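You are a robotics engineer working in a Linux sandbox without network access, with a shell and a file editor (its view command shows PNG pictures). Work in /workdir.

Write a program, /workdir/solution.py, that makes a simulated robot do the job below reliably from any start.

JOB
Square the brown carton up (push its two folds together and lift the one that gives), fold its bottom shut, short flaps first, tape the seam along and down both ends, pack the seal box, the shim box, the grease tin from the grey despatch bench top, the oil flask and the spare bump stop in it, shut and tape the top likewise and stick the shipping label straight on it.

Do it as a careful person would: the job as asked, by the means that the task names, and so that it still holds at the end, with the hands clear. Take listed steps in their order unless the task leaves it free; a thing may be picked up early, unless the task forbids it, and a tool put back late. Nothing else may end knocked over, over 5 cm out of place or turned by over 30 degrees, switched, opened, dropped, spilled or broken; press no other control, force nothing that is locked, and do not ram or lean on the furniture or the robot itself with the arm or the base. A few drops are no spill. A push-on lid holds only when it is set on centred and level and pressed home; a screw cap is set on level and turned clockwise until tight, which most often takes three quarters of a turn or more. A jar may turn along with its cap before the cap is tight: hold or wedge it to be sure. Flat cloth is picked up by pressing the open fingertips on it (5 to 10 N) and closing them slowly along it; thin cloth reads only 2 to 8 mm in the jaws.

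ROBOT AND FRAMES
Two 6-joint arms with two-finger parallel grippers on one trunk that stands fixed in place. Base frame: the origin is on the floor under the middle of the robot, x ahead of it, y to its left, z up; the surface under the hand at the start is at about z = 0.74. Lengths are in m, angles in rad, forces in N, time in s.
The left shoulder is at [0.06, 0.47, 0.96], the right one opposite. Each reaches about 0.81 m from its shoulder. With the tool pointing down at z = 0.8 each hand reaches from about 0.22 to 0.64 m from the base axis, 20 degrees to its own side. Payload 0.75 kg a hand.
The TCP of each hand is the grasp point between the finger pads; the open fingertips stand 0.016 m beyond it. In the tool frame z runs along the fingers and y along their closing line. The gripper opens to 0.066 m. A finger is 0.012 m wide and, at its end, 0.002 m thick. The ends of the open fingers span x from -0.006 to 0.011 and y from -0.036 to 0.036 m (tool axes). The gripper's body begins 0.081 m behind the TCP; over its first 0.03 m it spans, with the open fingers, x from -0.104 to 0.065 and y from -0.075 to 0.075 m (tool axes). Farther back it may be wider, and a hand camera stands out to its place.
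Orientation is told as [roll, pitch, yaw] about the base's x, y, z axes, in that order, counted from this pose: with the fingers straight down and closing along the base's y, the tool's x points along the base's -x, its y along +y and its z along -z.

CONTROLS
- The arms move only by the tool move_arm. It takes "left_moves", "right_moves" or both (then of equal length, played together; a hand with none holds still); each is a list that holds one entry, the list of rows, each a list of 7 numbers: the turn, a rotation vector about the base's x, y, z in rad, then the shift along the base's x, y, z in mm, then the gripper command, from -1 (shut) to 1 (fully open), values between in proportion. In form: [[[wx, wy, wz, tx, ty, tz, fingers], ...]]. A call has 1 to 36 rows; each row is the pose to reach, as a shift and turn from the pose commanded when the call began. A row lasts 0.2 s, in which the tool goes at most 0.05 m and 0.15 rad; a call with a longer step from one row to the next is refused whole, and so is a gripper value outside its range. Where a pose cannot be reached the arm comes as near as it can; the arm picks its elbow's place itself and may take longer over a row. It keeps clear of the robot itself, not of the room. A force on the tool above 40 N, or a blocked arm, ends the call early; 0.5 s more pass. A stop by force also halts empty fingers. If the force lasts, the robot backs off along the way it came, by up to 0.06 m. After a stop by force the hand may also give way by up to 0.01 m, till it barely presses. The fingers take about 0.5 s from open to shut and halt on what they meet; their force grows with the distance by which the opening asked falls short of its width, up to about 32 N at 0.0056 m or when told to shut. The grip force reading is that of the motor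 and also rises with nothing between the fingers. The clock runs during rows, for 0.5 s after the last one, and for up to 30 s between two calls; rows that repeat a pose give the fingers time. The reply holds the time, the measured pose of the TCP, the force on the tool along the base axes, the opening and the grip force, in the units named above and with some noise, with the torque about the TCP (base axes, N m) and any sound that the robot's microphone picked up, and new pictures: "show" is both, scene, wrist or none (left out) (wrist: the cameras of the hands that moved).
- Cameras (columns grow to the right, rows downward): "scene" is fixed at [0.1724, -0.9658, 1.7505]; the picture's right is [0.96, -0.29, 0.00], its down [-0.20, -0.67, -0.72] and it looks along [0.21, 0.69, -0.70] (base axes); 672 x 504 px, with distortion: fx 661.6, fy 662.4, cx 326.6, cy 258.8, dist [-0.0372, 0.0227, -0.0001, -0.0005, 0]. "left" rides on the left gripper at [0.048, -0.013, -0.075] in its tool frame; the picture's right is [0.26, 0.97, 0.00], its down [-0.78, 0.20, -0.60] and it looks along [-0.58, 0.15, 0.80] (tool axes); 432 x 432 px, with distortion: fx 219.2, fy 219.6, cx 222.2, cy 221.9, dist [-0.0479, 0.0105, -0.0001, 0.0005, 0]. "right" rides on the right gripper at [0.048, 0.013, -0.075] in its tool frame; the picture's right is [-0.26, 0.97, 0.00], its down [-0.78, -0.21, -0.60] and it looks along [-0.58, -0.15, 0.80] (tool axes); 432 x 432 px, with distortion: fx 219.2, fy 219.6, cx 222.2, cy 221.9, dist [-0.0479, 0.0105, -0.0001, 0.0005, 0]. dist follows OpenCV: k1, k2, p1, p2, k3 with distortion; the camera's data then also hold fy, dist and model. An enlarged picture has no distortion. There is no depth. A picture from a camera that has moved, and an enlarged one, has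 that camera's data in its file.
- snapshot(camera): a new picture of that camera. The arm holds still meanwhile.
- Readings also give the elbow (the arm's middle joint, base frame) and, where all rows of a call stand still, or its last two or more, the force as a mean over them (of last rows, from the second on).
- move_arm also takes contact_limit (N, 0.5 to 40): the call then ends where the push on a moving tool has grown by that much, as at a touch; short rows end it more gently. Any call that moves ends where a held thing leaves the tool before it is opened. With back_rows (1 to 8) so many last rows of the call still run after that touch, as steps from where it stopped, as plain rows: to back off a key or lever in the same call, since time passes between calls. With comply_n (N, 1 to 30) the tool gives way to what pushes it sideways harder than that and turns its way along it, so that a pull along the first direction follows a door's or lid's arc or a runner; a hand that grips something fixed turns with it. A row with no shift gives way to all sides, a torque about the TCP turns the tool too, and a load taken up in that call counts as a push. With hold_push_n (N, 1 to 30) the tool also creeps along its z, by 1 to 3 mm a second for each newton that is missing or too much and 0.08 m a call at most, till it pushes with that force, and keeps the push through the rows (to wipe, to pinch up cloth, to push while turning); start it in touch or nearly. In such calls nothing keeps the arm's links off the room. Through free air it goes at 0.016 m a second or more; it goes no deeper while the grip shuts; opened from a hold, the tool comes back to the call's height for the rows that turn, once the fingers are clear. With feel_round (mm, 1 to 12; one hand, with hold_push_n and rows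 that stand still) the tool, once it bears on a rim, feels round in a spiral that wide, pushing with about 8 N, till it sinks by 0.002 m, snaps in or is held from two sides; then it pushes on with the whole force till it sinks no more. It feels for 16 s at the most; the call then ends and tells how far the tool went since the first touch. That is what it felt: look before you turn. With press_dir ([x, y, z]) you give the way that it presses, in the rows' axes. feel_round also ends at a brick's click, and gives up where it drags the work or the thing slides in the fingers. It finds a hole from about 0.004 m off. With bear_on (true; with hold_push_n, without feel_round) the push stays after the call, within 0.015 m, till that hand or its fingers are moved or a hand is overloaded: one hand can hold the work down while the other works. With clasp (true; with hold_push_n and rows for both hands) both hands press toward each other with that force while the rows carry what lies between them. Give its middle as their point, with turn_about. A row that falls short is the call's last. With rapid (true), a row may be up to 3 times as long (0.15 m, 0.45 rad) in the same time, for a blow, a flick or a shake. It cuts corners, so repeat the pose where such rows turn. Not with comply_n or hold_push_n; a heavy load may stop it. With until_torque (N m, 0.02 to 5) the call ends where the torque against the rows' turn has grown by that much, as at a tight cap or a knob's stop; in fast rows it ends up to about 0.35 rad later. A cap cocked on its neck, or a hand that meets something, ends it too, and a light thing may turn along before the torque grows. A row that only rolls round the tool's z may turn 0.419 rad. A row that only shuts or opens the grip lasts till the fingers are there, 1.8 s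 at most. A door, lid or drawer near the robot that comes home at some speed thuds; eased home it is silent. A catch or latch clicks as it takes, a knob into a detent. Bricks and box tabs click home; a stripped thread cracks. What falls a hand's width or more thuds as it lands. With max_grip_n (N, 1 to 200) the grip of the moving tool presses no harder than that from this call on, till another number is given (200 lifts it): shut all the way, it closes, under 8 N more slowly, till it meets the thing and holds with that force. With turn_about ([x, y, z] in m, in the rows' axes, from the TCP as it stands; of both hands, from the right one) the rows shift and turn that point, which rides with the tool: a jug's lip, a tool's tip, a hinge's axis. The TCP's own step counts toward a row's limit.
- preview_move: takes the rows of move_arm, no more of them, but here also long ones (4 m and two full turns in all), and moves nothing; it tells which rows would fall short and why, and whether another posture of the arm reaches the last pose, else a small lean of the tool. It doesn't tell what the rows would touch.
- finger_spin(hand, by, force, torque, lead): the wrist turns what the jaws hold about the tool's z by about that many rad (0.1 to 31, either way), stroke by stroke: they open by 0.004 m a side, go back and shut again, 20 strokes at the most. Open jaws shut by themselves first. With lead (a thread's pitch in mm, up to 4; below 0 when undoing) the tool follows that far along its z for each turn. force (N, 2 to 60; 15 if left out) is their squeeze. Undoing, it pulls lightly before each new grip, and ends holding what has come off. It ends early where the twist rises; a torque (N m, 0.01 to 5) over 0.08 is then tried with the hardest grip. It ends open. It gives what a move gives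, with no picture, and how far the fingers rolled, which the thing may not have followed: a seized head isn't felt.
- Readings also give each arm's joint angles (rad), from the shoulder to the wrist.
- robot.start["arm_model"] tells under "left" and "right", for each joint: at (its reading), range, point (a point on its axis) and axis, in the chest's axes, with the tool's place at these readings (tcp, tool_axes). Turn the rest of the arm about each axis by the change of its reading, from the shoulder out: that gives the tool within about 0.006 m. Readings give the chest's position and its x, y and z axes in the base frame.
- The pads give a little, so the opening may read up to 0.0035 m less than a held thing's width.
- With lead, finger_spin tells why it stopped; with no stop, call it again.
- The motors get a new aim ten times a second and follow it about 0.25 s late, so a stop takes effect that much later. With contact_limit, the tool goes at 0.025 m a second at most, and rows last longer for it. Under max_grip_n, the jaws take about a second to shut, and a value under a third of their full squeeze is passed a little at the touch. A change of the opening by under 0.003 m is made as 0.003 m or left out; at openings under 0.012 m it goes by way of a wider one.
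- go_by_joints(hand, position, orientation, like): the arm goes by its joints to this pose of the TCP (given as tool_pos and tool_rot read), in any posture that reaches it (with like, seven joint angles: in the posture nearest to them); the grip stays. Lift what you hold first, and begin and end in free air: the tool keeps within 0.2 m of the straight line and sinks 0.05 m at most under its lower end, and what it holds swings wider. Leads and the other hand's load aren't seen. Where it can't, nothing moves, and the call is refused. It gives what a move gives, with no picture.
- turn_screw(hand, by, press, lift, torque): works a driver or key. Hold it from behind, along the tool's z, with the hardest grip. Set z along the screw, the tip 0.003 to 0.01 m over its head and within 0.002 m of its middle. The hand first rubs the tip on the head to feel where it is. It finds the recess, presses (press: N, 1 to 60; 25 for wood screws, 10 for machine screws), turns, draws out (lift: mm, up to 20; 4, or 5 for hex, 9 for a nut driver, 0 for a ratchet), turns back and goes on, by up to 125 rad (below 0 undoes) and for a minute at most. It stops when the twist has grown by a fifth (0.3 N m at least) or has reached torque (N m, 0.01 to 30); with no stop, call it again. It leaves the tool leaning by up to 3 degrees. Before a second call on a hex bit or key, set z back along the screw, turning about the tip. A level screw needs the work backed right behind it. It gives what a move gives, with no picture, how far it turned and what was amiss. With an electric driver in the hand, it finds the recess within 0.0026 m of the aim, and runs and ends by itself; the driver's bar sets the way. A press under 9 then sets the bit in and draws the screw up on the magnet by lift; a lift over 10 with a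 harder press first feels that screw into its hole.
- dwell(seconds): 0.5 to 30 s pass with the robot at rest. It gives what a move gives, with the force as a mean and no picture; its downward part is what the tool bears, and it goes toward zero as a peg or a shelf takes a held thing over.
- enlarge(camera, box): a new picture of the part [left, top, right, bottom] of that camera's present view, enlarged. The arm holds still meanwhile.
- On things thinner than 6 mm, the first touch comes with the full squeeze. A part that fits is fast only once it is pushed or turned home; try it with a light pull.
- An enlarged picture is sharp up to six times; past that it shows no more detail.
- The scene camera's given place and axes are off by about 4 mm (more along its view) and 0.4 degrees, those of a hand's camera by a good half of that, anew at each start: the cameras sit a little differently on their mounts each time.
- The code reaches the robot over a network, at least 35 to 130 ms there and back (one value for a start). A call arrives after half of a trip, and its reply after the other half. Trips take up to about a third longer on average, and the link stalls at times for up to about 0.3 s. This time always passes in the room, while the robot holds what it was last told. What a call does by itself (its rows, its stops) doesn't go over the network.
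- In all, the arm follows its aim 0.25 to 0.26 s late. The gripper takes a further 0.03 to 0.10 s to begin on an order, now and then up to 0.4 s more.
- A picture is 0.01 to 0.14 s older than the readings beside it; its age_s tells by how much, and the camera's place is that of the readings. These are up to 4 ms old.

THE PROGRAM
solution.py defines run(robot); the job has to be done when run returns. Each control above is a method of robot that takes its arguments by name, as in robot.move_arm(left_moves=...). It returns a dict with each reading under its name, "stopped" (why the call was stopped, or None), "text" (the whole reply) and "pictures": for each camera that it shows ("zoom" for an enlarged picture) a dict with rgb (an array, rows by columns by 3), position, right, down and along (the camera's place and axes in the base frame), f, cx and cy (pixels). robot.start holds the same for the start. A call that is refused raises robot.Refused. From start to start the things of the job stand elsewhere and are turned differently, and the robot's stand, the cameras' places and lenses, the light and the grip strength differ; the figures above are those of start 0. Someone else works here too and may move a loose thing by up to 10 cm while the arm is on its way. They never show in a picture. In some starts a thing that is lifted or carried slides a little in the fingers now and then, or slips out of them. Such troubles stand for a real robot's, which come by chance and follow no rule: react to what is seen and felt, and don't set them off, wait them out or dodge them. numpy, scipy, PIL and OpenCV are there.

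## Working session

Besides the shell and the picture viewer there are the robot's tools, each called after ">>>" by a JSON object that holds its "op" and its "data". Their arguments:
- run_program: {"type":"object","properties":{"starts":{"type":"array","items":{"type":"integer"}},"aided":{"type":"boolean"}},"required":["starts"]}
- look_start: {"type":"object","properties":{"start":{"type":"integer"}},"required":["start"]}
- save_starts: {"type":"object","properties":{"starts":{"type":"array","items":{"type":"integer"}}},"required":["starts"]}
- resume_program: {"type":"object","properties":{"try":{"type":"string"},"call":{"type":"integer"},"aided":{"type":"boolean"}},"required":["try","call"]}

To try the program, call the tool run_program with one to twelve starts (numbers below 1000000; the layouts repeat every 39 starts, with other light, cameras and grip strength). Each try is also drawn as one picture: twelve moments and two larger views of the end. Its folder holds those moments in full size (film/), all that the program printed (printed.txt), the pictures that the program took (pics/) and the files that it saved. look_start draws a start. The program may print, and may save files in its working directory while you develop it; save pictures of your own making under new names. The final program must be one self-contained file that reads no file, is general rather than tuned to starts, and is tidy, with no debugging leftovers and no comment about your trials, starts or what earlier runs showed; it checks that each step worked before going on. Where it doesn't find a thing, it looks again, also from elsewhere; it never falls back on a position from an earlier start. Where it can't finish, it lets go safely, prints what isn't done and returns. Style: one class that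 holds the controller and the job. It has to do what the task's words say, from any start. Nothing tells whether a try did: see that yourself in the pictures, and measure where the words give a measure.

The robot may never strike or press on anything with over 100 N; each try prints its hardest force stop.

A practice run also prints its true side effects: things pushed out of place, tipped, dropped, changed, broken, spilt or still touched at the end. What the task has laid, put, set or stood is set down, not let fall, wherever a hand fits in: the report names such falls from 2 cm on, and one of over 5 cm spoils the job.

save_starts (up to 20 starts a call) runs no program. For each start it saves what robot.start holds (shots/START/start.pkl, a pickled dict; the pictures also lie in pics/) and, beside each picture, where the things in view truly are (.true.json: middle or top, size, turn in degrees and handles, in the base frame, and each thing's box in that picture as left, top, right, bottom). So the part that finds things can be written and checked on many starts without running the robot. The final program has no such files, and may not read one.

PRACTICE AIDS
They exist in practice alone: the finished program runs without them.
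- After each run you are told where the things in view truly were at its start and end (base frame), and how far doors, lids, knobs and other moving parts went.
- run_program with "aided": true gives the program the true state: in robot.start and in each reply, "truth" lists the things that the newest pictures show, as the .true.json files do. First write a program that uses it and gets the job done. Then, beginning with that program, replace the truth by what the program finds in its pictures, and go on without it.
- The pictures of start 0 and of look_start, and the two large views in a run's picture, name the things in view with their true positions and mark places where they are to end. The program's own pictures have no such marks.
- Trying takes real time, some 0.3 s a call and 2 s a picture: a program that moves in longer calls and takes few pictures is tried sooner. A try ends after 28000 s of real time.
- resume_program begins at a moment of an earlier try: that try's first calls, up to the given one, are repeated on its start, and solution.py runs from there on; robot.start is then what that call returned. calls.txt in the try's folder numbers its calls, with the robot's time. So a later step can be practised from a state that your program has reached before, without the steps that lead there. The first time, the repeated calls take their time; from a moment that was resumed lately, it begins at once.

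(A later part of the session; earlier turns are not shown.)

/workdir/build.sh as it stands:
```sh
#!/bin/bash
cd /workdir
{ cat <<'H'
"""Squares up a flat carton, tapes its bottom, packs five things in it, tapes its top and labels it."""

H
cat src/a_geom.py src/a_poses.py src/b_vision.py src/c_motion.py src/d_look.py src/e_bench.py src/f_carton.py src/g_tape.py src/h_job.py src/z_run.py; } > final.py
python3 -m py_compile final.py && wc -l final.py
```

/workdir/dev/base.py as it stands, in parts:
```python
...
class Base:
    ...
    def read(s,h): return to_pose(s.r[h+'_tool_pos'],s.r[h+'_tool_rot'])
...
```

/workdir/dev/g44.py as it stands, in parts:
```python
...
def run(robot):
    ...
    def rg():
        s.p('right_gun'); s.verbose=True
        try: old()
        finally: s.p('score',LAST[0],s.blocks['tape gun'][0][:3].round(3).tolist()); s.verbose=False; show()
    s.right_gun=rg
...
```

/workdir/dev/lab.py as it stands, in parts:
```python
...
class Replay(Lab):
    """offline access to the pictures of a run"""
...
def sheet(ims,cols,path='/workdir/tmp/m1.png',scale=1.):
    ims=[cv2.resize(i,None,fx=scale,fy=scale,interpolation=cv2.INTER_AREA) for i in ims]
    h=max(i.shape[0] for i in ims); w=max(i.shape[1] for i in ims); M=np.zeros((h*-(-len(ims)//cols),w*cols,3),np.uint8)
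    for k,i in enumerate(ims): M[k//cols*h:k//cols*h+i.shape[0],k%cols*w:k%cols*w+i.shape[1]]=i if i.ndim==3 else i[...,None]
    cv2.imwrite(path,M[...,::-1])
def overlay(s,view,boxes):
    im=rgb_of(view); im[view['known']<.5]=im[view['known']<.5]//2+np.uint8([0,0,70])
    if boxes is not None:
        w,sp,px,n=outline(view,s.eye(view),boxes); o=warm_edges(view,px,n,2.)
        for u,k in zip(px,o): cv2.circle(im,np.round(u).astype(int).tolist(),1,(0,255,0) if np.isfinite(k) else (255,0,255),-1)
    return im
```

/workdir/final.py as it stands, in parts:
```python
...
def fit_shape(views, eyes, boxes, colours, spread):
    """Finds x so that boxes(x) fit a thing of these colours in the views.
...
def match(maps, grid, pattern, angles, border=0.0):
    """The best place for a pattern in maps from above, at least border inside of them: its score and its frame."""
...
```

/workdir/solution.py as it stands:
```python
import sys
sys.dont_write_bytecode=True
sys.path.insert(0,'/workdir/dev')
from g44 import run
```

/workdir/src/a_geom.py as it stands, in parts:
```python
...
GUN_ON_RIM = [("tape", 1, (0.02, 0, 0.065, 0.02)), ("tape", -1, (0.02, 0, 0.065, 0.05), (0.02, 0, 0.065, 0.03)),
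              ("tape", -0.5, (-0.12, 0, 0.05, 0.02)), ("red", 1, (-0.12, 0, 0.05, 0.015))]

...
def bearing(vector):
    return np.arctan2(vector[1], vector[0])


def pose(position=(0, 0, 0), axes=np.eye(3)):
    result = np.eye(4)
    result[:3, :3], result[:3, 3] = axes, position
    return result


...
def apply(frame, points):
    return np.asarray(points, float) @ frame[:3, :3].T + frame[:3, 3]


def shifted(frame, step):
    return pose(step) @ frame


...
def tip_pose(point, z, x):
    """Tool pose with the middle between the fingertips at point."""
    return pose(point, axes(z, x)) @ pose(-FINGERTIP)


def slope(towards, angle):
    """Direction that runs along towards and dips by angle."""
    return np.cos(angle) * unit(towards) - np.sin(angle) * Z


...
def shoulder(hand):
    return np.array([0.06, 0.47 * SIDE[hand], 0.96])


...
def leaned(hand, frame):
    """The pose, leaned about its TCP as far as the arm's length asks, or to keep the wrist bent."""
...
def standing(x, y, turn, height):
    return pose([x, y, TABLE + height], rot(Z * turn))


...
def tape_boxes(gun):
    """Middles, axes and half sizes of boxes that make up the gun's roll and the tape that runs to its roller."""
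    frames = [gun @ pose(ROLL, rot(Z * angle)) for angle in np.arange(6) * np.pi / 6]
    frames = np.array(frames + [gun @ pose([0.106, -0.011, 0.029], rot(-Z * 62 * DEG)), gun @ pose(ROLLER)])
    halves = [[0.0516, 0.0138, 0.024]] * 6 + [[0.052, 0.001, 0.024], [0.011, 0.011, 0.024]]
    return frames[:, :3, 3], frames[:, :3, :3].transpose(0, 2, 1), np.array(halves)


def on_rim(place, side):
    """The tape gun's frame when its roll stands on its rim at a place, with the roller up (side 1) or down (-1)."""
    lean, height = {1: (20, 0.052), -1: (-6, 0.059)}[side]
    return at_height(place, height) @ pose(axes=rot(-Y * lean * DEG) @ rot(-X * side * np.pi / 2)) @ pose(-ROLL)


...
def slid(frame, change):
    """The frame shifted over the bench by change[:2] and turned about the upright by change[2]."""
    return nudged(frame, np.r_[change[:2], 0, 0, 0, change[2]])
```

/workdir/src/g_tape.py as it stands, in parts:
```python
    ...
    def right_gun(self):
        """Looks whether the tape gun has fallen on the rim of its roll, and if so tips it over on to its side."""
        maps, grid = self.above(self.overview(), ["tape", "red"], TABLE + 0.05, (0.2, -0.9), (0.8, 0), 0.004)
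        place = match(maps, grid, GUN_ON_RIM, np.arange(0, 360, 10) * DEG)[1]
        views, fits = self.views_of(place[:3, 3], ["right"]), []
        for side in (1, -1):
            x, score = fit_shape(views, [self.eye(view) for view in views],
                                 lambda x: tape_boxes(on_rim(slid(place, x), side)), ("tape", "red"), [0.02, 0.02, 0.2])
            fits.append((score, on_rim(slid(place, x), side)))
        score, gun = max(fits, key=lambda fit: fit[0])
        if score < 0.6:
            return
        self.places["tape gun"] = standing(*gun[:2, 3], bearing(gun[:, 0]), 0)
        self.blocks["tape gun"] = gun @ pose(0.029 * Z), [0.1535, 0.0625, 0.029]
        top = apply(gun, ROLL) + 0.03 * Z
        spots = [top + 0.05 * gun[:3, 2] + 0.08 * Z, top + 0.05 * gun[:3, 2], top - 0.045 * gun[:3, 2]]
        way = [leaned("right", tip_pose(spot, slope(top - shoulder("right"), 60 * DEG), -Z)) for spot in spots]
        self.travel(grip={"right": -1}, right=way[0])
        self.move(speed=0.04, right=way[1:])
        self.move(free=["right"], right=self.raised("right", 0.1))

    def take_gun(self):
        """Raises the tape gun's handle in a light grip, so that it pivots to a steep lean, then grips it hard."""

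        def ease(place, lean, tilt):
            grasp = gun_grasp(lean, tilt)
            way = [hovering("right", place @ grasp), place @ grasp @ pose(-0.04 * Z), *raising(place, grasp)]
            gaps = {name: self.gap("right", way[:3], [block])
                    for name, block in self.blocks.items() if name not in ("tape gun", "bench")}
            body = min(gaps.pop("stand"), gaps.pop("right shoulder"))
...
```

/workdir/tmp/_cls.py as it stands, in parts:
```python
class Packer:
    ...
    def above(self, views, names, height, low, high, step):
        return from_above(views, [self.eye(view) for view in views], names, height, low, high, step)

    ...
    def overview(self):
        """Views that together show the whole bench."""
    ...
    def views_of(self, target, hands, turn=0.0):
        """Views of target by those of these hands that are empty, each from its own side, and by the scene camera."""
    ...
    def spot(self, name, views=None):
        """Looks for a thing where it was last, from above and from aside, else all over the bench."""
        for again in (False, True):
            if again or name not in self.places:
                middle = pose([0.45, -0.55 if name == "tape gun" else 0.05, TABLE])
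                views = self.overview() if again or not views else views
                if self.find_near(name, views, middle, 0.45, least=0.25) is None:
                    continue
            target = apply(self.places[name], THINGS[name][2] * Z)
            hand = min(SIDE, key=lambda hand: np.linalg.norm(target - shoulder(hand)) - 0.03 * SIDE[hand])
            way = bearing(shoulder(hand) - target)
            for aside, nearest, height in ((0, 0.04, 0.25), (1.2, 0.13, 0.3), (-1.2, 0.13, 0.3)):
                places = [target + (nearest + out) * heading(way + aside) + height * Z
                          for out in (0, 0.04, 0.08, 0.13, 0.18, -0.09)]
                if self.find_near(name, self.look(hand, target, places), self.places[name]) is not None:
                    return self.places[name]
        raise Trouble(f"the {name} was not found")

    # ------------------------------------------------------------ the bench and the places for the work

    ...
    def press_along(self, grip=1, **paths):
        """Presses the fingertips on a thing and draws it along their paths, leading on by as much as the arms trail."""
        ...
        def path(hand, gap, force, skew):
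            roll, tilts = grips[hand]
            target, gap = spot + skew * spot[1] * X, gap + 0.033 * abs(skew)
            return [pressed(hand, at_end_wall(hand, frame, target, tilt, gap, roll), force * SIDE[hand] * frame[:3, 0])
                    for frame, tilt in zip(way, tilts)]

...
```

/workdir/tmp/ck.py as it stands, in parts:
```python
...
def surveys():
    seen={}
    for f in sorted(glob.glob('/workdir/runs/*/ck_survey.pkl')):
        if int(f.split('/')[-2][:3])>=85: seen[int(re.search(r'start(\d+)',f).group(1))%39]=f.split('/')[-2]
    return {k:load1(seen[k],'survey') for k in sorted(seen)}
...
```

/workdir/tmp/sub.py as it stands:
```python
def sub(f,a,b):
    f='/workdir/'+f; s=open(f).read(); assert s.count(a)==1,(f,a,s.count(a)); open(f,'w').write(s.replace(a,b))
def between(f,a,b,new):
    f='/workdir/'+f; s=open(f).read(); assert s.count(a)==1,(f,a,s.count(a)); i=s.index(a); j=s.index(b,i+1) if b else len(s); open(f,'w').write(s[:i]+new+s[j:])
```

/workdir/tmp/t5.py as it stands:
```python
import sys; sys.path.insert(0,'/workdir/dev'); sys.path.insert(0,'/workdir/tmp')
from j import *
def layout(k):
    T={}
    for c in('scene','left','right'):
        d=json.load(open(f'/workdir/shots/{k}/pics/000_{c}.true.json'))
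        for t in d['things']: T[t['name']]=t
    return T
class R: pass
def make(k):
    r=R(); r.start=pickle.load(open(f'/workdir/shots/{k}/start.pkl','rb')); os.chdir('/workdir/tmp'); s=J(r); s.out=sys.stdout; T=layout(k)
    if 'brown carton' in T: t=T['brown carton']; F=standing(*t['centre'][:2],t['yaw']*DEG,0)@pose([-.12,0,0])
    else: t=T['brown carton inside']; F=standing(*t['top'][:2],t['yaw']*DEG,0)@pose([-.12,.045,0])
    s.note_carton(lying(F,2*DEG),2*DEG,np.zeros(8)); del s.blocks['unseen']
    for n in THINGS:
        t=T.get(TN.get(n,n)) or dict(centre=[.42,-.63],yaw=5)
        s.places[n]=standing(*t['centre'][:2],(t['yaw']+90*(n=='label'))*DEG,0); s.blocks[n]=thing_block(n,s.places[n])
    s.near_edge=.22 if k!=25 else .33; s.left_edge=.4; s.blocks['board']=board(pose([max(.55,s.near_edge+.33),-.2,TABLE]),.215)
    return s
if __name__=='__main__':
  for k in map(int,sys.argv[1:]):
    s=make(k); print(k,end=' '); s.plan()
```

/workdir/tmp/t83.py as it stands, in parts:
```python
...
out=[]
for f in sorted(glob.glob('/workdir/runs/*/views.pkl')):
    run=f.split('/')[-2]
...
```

```bash
cd /workdir/tmp && cat > t85.py <<'E'
from ck import *
s=Replay('143_start43'); W=[s.get(v) for v in s.saved[1:]]; print([(w['n'],w['camera']) for w in W])
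k=[w['camera'] for w in W].index('scene')
maps, grid = s.above(W[:k+1], ["tape", "red"], TABLE + 0.05, (0.2, -0.9), (0.8, 0), 0.004)
sc,place=match(maps, grid, GUN_ON_RIM, np.arange(0, 360, 10) * DEG); print(sc,place[:2,3],bearing(place[:,0])/DEG)
ims=[]
for side in (1,-1):
    V=W[k+1:]+W[:2]
    x,score=fit_shape(V,[s.eye(v) for v in V],lambda x: tape_boxes(on_rim(slid(place,x),side)),("tape","red"),[.02,.02,.2]); print(x,score)
    ims+=[overlay(s,v,tape_boxes(on_rim(slid(place,x),side)))[:432,:432] for v in V if v['camera']!='scene']
sheet(ims,3,scale=.8)
E
python3 t85.py
```

```text
[(69, 'right'), (72, 'right'), (76, 'left'), (79, 'left'), (82, 'left'), (84, 'scene'), (87, 'right'), (88, 'scene')]
1.6946826 [ 0.352 -0.684] -100.0
[-0.001  0.002 -0.023] 0.562028394742392
[-0.001  0.002 -0.023] 0.3923282115790365
```

View /workdir/tmp/m1.png

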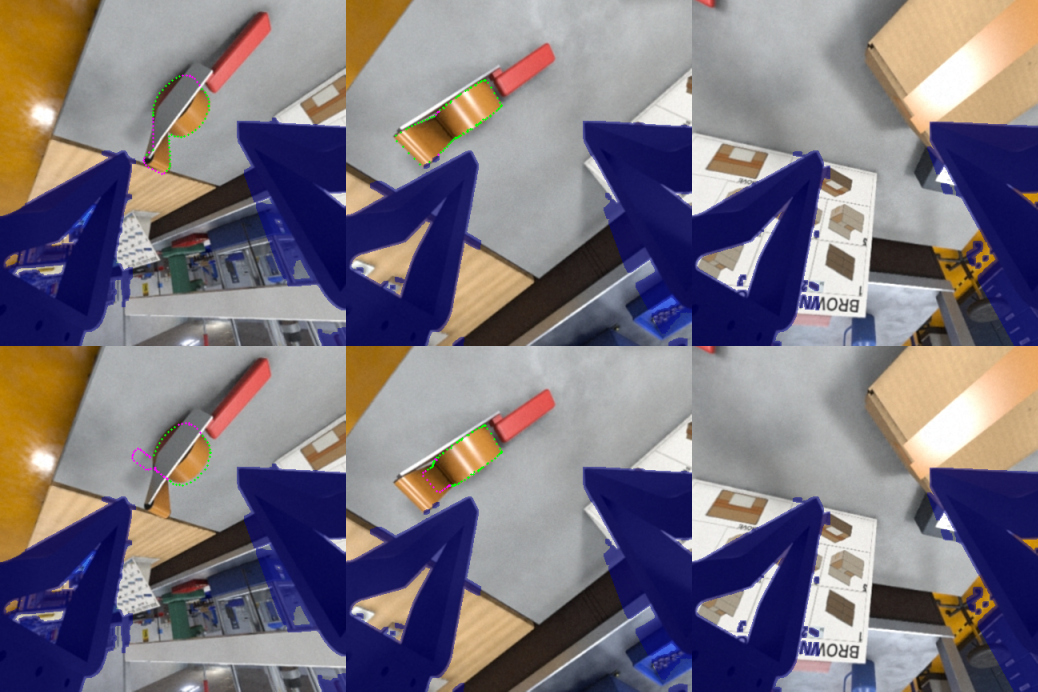

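```bash
cd /workdir/tmp && cat > t86.py <<'E'
from ck import *
done=set(); o=[]
for f in sorted(glob.glob('/workdir/runs/*/views.pkl'))[::-1]:
    run=f.split('/')[-2]; st=run.split('start')[1]
    if int(run[:3])<85 or st in done or not os.path.exists(f.replace('views','ck_survey')): continue
    done.add(st); s=Replay(run); k=[v['camera'] for v in s.saved].index('scene'); W=[s.get(v) for v in s.saved[:k+1]]
    maps, grid = s.above(W, ["tape", "red"], TABLE + 0.05, (0.2, -0.9), (0.8, 0), 0.004)
    sc,place=match(maps, grid, GUN_ON_RIM, np.arange(0, 360, 10) * DEG); o.append(round(float(sc),2))
print(sorted(o))
for run,a in (('142_start43',86),('136_start43',93),('135_start43',93)):
    s=Replay(run); W=[s.get(v) for v in s.saved if a<v['n']<a+19]
    maps, grid = s.above(W, ["tape", "red"], TABLE + 0.05, (0.2, -0.9), (0.8, 0), 0.004); print(run,len(W),match(maps, grid, GUN_ON_RIM, np.arange(0, 360, 10) * DEG)[0])
E
python3 t86.py
```

```text
[0.98, 1.04, 1.04, 1.05, 1.07, 1.09, 1.11, 1.12, 1.12, 1.12, 1.13, 1.13, 1.13, 1.13, 1.17, 1.18, 1.2, 1.22, 1.24, 1.25, 1.26, 1.27, 1.28, 1.29, 1.31, 1.32, 1.34, 1.34, 1.35, 1.38, 1.38, 1.39]
142_start43 6 1.6773725
136_start43 6 0.5497555
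135_start43 6 0.55669016
```

```bash
cd /workdir && python3 - <<'E'
import sys; sys.path.insert(0,'tmp')
from sub import *
sub('src/a_geom.py','''("red", 1, (-0.12, 0, 0.05, 0.015))]''','''("red", 1, (-0.12, 0, 0.05, 0.015)), ("red", -2, (0, 0, 0.05))]''')
E
cd tmp; python3 t86.py; python3 t85.py
```

```text
[0.69, 0.69, 0.74, 0.79, 0.8, 0.8, 0.82, 0.83, 0.83, 0.85, 0.85, 0.85, 0.85, 0.86, 0.87, 0.88, 0.9, 0.9, 0.9, 0.9, 0.9, 0.91, 0.92, 0.92, 0.92, 0.94, 0.95, 0.96, 0.98, 1.0, 1.03, 1.05]
142_start43 6 1.6773725
136_start43 6 0.5497555
135_start43 6 0.55669016
[(69, 'right'), (72, 'right'), (76, 'left'), (79, 'left'), (82, 'left'), (84, 'scene'), (87, 'right'), (88, 'scene')]
1.6946826 [ 0.352 -0.684] -100.0
[-0.001  0.002 -0.023] 0.562028394742392
[-0.001  0.002 -0.023] 0.3923282115790365
```

```bash
cd /workdir && python3 - <<'E'
import sys; sys.path.insert(0,'tmp')
from sub import *
between('src/g_tape.py','''        maps, grid = self.above(self.overview(), ["tape", "red"]''','''        top = apply(gun, ROLL)''','''        views = self.overview()
        maps, grid = self.above(views, ["tape", "red"], TABLE + 0.05, (0.2, -0.9), (0.8, 0), 0.004)
        score, place = match(maps, grid, GUN_ON_RIM, np.arange(0, 360, 10) * DEG)
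        if score < 1.25:
            return
        views, fits = views[:2] + self.views_of(place[:3, 3], ["right"]), []
        for side in (1, -1):
            x, score = fit_shape(views, [self.eye(view) for view in views],
                                 lambda x: tape_boxes(on_rim(slid(place, x), side)), ("tape", "red"), [0.02, 0.02, 0.2])
            fits.append((score, on_rim(slid(place, x), side)))
        gun = max(fits, key=lambda fit: fit[0])[1]
        self.places["tape gun"] = standing(*gun[:2, 3], bearing(gun[:, 0]), 0)
        self.blocks["tape gun"] = gun @ pose(0.029 * Z), [0.1535, 0.0625, 0.029]
''')
t=open('dev/g44.py').read()
t=t.replace("s.p('score',LAST[0],s.blocks['tape gun'][0][:3].round(3).tolist()); ","")
open('dev/g44.py','w').write(t)
E
```

```text
(no output)
```

>>> {"op": "resume_program", "data": {"try": "142_start43", "call": 432, "aided": true}}

```text
start 43: the program ran to its end; ended at 848 s after 63 calls; force stops 0; side effects: none; picture: runs/144_start43/film.png
truly, at the start (base frame, m): brown carton middle [0.411, -0.306, 0.742], turned -100.0 degrees; seal box middle [0.334, 0.146, 0.756], turned 15.0 degrees; brown carton inside top [0.367, -0.298, 0.828], turned -100.0 degrees; shim box middle [0.26, -0.079, 0.751], turned 85.0 degrees; grease tin middle [0.344, -0.108, 0.753], turned -83.0 degrees; oil flask middle [0.389, -0.007, 0.755], turned 24.0 degrees; spare bump stop middle [0.441, 0.099, 0.76], turned 37.0 degrees; shipping label middle [0.525, -0.005, 0.815], turned -90.0 degrees; label feeder middle [0.551, -0.005, 0.777], turned -90.0 degrees; brown carton back wall middle [0.38, -0.473, 0.752], turned to 178.0 degrees (shut 90.0, open 0.0); brown carton back top flap middle [0.473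, -0.49, 0.752], turned to 0.0 degrees (shut 90.0, open 0.0); brown carton right wall middle [0.374, -0.508, 0.745], turned to 2.0 degrees (shut 90.0, open 0.0); brown carton right top flap middle [0.463, -0.524, 0.745], turned to -0.0 degrees (shut 90.0, open 0.0); brown carton back bottom flap middle [0.288, -0.457, 0.752], turned to 0.0 degrees (shut 90.0, open 0.0); brown carton left bottom flap middle [0.329, -0.256, 0.749], turned to 0.0 degrees (shut 90.0, open 0.0); brown carton right bottom flap middle [0.286, -0.492, 0.745], turned to -0.0 degrees (shut 90.0, open 0.0)
truly, at the end (base frame, m): brown carton middle [0.298, -0.19, 0.876], turned -33.0 degrees; seal box middle [0.447, 0.202, 0.756], turned -36.0 degrees; brown carton inside top [0.346, -0.118, 0.921], turned -33.0 degrees; shim box middle [0.561, 0.196, 0.751], turned 140.0 degrees; grease tin middle [0.232, 0.22, 0.753], turned -163.0 degrees; oil flask middle [0.516, 0.122, 0.755], turned -38.0 degrees; spare bump stop middle [0.248, 0.14, 0.76], turned -44.0 degrees; shipping label middle [0.525, -0.005, 0.815], turned -90.0 degrees; red tape gun middle [0.286, -0.626, 0.789], turned -126.0 degrees; brown carton left wall middle [0.247, -0.052, 0.876], turned to 87.8 degrees (shut 90.0, open 0.0); brown carton back bottom flap middle [0.375, -0.085, 0.927], turned to 90.4 degrees (shut 90.0, open 0.0); brown carton back wall middle [0.399, -0.049, 0.876], turned to 92.2 degrees (shut 90.0, open 0.0); brown carton right wall middle [0.45, -0.187, 0.876], turned to 87.8 degrees (shut 90.0, open 0.0); brown carton front bottom flap middle [0.322, -0.154, 0.927], turned to 90.3 degrees (shut 90.0, open 0.0); brown carton right bottom flap middle [0.415, -0.162, 0.918], turned to 96.8 degrees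 (shut 90.0, open 0.0); brown carton left top flap middle [0.247, -0.052, 0.787], turned to 0.0 degrees (shut 90.0, open 0.0)
truly, parts that move: brown carton back wall turns from 90 (shut) to 0 (open) degrees: 178 at the start, 92.2 to 178 on the way, 92.2 at the end; brown carton back top flap turns from 90 (shut) to 0 (open) degrees: 0 at the start, 0 to 1.1 on the way, 1.1 at the end; brown carton right wall turns from 90 (shut) to 0 (open) degrees: 2 at the start, 2 to 87.8 on the way, 87.8 at the end; brown carton right top flap turns from 90 (shut) to 0 (open) degrees: -0 at the start, -0 to -0 on the way, -0 at the end; brown carton back bottom flap turns from 90 (shut) to 0 (open) degrees: 0 at the start, 0 to 90.4 on the way, 90.4 at the end; brown carton left bottom flap turns from 90 (shut) to 0 (open) degrees: 0 at the start, 0 to 91.2 on the way, 91.2 at the end; brown carton right bottom flap turns from 90 (shut) to 0 (open) degrees: -0 at the start, -0 to 96.8 on the way, 96.8 at the end; brown carton front bottom flap turns from 90 (shut) to 0 (open) degrees: 90.3 at the start, 90.3 to 90.3 on the way, 90.3 at the end
```

```bash
cd /workdir && cut -c1-260 runs/144_start43/log.txt
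```

```text
[65 768] L [0.259 0.24  1.06 ] e[0. 0. 0.] F[ 3 -2  2] o0.0659 R [ 0.371 -0.381  1.016] e[0. 0. 0.] F[ 1  0 -4] o0.0659
[66 768] {'name': 'red tape gun', 'centre': [0.398, -0.698, 0.769], 'size': [0.307, 0.125, 0.058], 'yaw': 5.0, 'tilt': 0, 'foot_top_z': [0.74, 0.798], 'handles': [[0.307, -0.723, 0.769]]}
[66 768] right_gun
[88 794] fit (array([-0.001,  0.002, -0.021]), np.float64(0.5599085141602307))
[88 794] fit (array([-0.001,  0.002, -0.026]), np.float64(0.39438755962833016))
[90 803]   right_gun 0.9427 L [0.258 0.242 1.06 ] e[-2.  2.  0.] F[ 2 -3  0] o0.0659 R [ 0.304 -0.671  0.839] e[ 1. -1.  2.] F[ 6 -4 -3] o0.0000
[91 804]   right_gun 0.9246 L [0.258 0.242 1.06 ] e[-2.  2.  0.] F[ 2 -2  1] o0.0659 R [ 0.302 -0.672  0.939] e[-2. -1.  1.] F[ 2 -1 -6] o0.0000
[92 804] {'name': 'red tape gun', 'centre': [0.286, -0.626, 0.789], 'size': [0.307, 0.125, 0.058], 'yaw': -126.0, 'tilt': 90, 'foot_top_z': [0.676, 0.903], 'handles': [[0.34, -0.55, 0.772]]}
[95 807] find tape gun NONE [0.286, -0.626, 0.789]
[98 810] find tape gun NONE [0.286, -0.626, 0.789]
[101 814] find tape gun NONE [0.286, -0.626, 0.789]
[119 837] find tape gun [ 0.304 -0.61 ] 54 err [18. 16.] 0 tilt 90
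[122 840] find tape gun NONE [0.286, -0.626, 0.789]
[125 844] find tape gun NONE [0.286, -0.626, 0.789]
[128 848] find tape gun NONE [0.286, -0.626, 0.789]
[128 848] RECOVER the tape gun was not found ['attempt', 'tidy_gun', 'take_gun', 'spot']
[128 848] L [0.257 0.242 1.06 ] e[-3.  2.  0.] F[ 3 -3  1] o0.0659 R [ 0.342 -0.525  1.013] e[-2.  1. -2.] F[ 2  0 -3] o0.0659
```

```bash
cd /workdir && python3 - <<'E'
import sys; sys.path.insert(0,'tmp')
from sub import *
between('src/g_tape.py','''        top = apply(gun, ROLL)''','''    def take_gun(self):''','''        top = apply(gun, ROLL - 0.008 * Z) + 0.053 * Z
        touch = leaned("right", tip_pose(top, slope(top - shoulder("right"), 75 * DEG), -Z))
        self.press_along(grip=-1, right=[touch, shifted(touch, -0.065 * gun[:3, 2])])

''')
sub('src/g_tape.py','slope(top - shoulder("right"), 75 * DEG)','slope((top - shoulder("right")) * [1, 1, 0], 75 * DEG)')
E
```

```text
(no output)
```

>>> {"op": "resume_program", "data": {"try": "142_start43", "call": 432, "aided": true}}

```text
start 43: the program ran to its end; ended at 859 s after 56 calls; force stops 0; side effects: none; picture: runs/145_start43/film.png
truly, at the start (base frame, m): brown carton middle [0.411, -0.306, 0.742], turned -100.0 degrees; seal box middle [0.334, 0.146, 0.756], turned 15.0 degrees; brown carton inside top [0.367, -0.298, 0.828], turned -100.0 degrees; shim box middle [0.26, -0.079, 0.751], turned 85.0 degrees; grease tin middle [0.344, -0.108, 0.753], turned -83.0 degrees; oil flask middle [0.389, -0.007, 0.755], turned 24.0 degrees; spare bump stop middle [0.441, 0.099, 0.76], turned 37.0 degrees; shipping label middle [0.525, -0.005, 0.815], turned -90.0 degrees; label feeder middle [0.551, -0.005, 0.777], turned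 -90.0 degrees; brown carton back wall middle [0.38, -0.473, 0.752], turned to 178.0 degrees (shut 90.0, open 0.0); brown carton back top flap middle [0.473, -0.49, 0.752], turned to 0.0 degrees (shut 90.0, open 0.0); brown carton right wall middle [0.374, -0.508, 0.745], turned to 2.0 degrees (shut 90.0, open 0.0); brown carton right top flap middle [0.463, -0.524, 0.745], turned to -0.0 degrees (shut 90.0, open 0.0); brown carton back bottom flap middle [0.288, -0.457, 0.752], turned to 0.0 degrees (shut 90.0, open 0.0); brown carton left bottom flap middle [0.329, -0.256, 0.749], turned to 0.0 degrees (shut 90.0, open 0.0); brown carton right bottom flap middle [0.286, -0.492, 0.745], turned to -0.0 degrees (shut 90.0, open 0.0)
truly, at the end (base frame, m): brown carton middle [0.298, -0.19, 0.876], turned -33.0 degrees; seal box middle [0.447, 0.202, 0.756], turned -36.0 degrees; shim box middle [0.561, 0.196, 0.751], turned 140.0 degrees; grease tin middle [0.232, 0.22, 0.753], turned -163.0 degrees; oil flask middle [0.516, 0.122, 0.755], turned -38.0 degrees; spare bump stop middle [0.248, 0.14, 0.76], turned -44.0 degrees; shipping label middle [0.525, -0.005, 0.815], turned -90.0 degrees; brown carton left wall middle [0.247, -0.052, 0.876], turned to 87.8 degrees (shut 90.0, open 0.0); brown carton left bottom flap middle [0.282, -0.078, 0.922], turned to 91.2 degrees (shut 90.0, open 0.0); brown carton front bottom flap middle [0.322, -0.154, 0.927], turned to 90.3 degrees (shut 90.0, open 0.0); brown carton back bottom flap middle [0.375, -0.085, 0.927], turned to 90.4 degrees (shut 90.0, open 0.0); brown carton back wall middle [0.399, -0.049, 0.876], turned to 92.2 degrees (shut 90.0, open 0.0); brown carton right bottom flap middle [0.415, -0.162, 0.918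], turned to 96.8 degrees (shut 90.0, open 0.0); brown carton right wall middle [0.45, -0.187, 0.876], turned to 87.8 degrees (shut 90.0, open 0.0); red tape gun middle [0.398, -0.698, 0.769], turned 5.0 degrees; brown carton left top flap middle [0.247, -0.052, 0.787], turned to 0.0 degrees (shut 90.0, open 0.0)
truly, parts that move: brown carton back wall turns from 90 (shut) to 0 (open) degrees: 178 at the start, 92.2 to 178 on the way, 92.2 at the end; brown carton back top flap turns from 90 (shut) to 0 (open) degrees: 0 at the start, 0 to 1.1 on the way, 1.1 at the end; brown carton right wall turns from 90 (shut) to 0 (open) degrees: 2 at the start, 2 to 87.8 on the way, 87.8 at the end; brown carton right top flap turns from 90 (shut) to 0 (open) degrees: -0 at the start, -0 to -0 on the way, -0 at the end; brown carton back bottom flap turns from 90 (shut) to 0 (open) degrees: 0 at the start, 0 to 90.4 on the way, 90.4 at the end; brown carton left bottom flap turns from 90 (shut) to 0 (open) degrees: 0 at the start, 0 to 91.2 on the way, 91.2 at the end; brown carton right bottom flap turns from 90 (shut) to 0 (open) degrees: -0 at the start, -0 to 96.8 on the way, 96.8 at the end; brown carton front bottom flap turns from 90 (shut) to 0 (open) degrees: 90.3 at the start, 90.3 to 90.3 on the way, 90.3 at the end
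```

```bash
cd /workdir && cut -c1-260 runs/145_start43/log.txt | tail -n +6
```

```text
[91 800]   press_along 0.9459 L [0.259 0.241 1.061] e[-1.  1.  1.] F[ 2 -2  1] o0.0659 R [ 0.341 -0.679  0.867] e[-0.  0.  0.] F[ 1 -1  5] o0.0000
[92 803]   press_along 0.9496 L [0.259 0.242 1.061] e[-1.  2.  1.] F[ 2 -2  0] o0.0659 R [ 0.344 -0.682  0.864] e[ 3. -2.  3.] F[0 0 9] o0.0000
[93 805]   press_along 0.9366 L [0.259 0.242 1.061] e[-1.  2.  1.] F[ 1 -2  1] o0.0659 R [ 0.281 -0.67   0.852] e[ 4. -3. -9.] F[ 3 -2  2] o0.0000
[94 806]   press_along 0.9370 L [0.259 0.242 1.061] e[-1.  2.  1.] F[ 2 -2  0] o0.0659 R [ 0.282 -0.67   0.851] e[  5.  -4. -10.] F[1 0 5] o0.0000
[95 808]   press_along 0.9258 L [0.259 0.242 1.061] e[-1.  2.  1.] F[2 0 0] o0.0659 R [ 0.281 -0.67   0.907] e[  3.  -3. -14.] F[ 1 -2 -7] o0.0000
[96 808] {'name': 'red tape gun', 'centre': [0.3, -0.636, 0.769], 'size': [0.307, 0.125, 0.058], 'yaw': -111.0, 'tilt': 0, 'foot_top_z': [0.74, 0.798], 'handles': [[0.318, -0.543, 0.769]]}
[99 811] find tape gun [ 0.298 -0.637] -111 err [-2. -1.] -0 
[102 816] find tape gun [ 0.297 -0.637] -111 err [-3. -1.] -0 
[105 819] find tape gun [ 0.296 -0.637] -111 err [-4. -1.] -0 
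[121 859] {'name': 'red tape gun', 'centre': [0.398, -0.698, 0.769], 'size': [0.307, 0.125, 0.058], 'yaw': 5.0, 'tilt': 0, 'foot_top_z': [0.74, 0.798], 'handles': [[0.306, -0.723, 0.769]]}
```

```bash
cd /workdir && ./build.sh && awk 'length>120' final.py; cp final.py solution.py; python3 -m pyflakes solution.py 2>/dev/null | head
```

```text
2277 final.py
```

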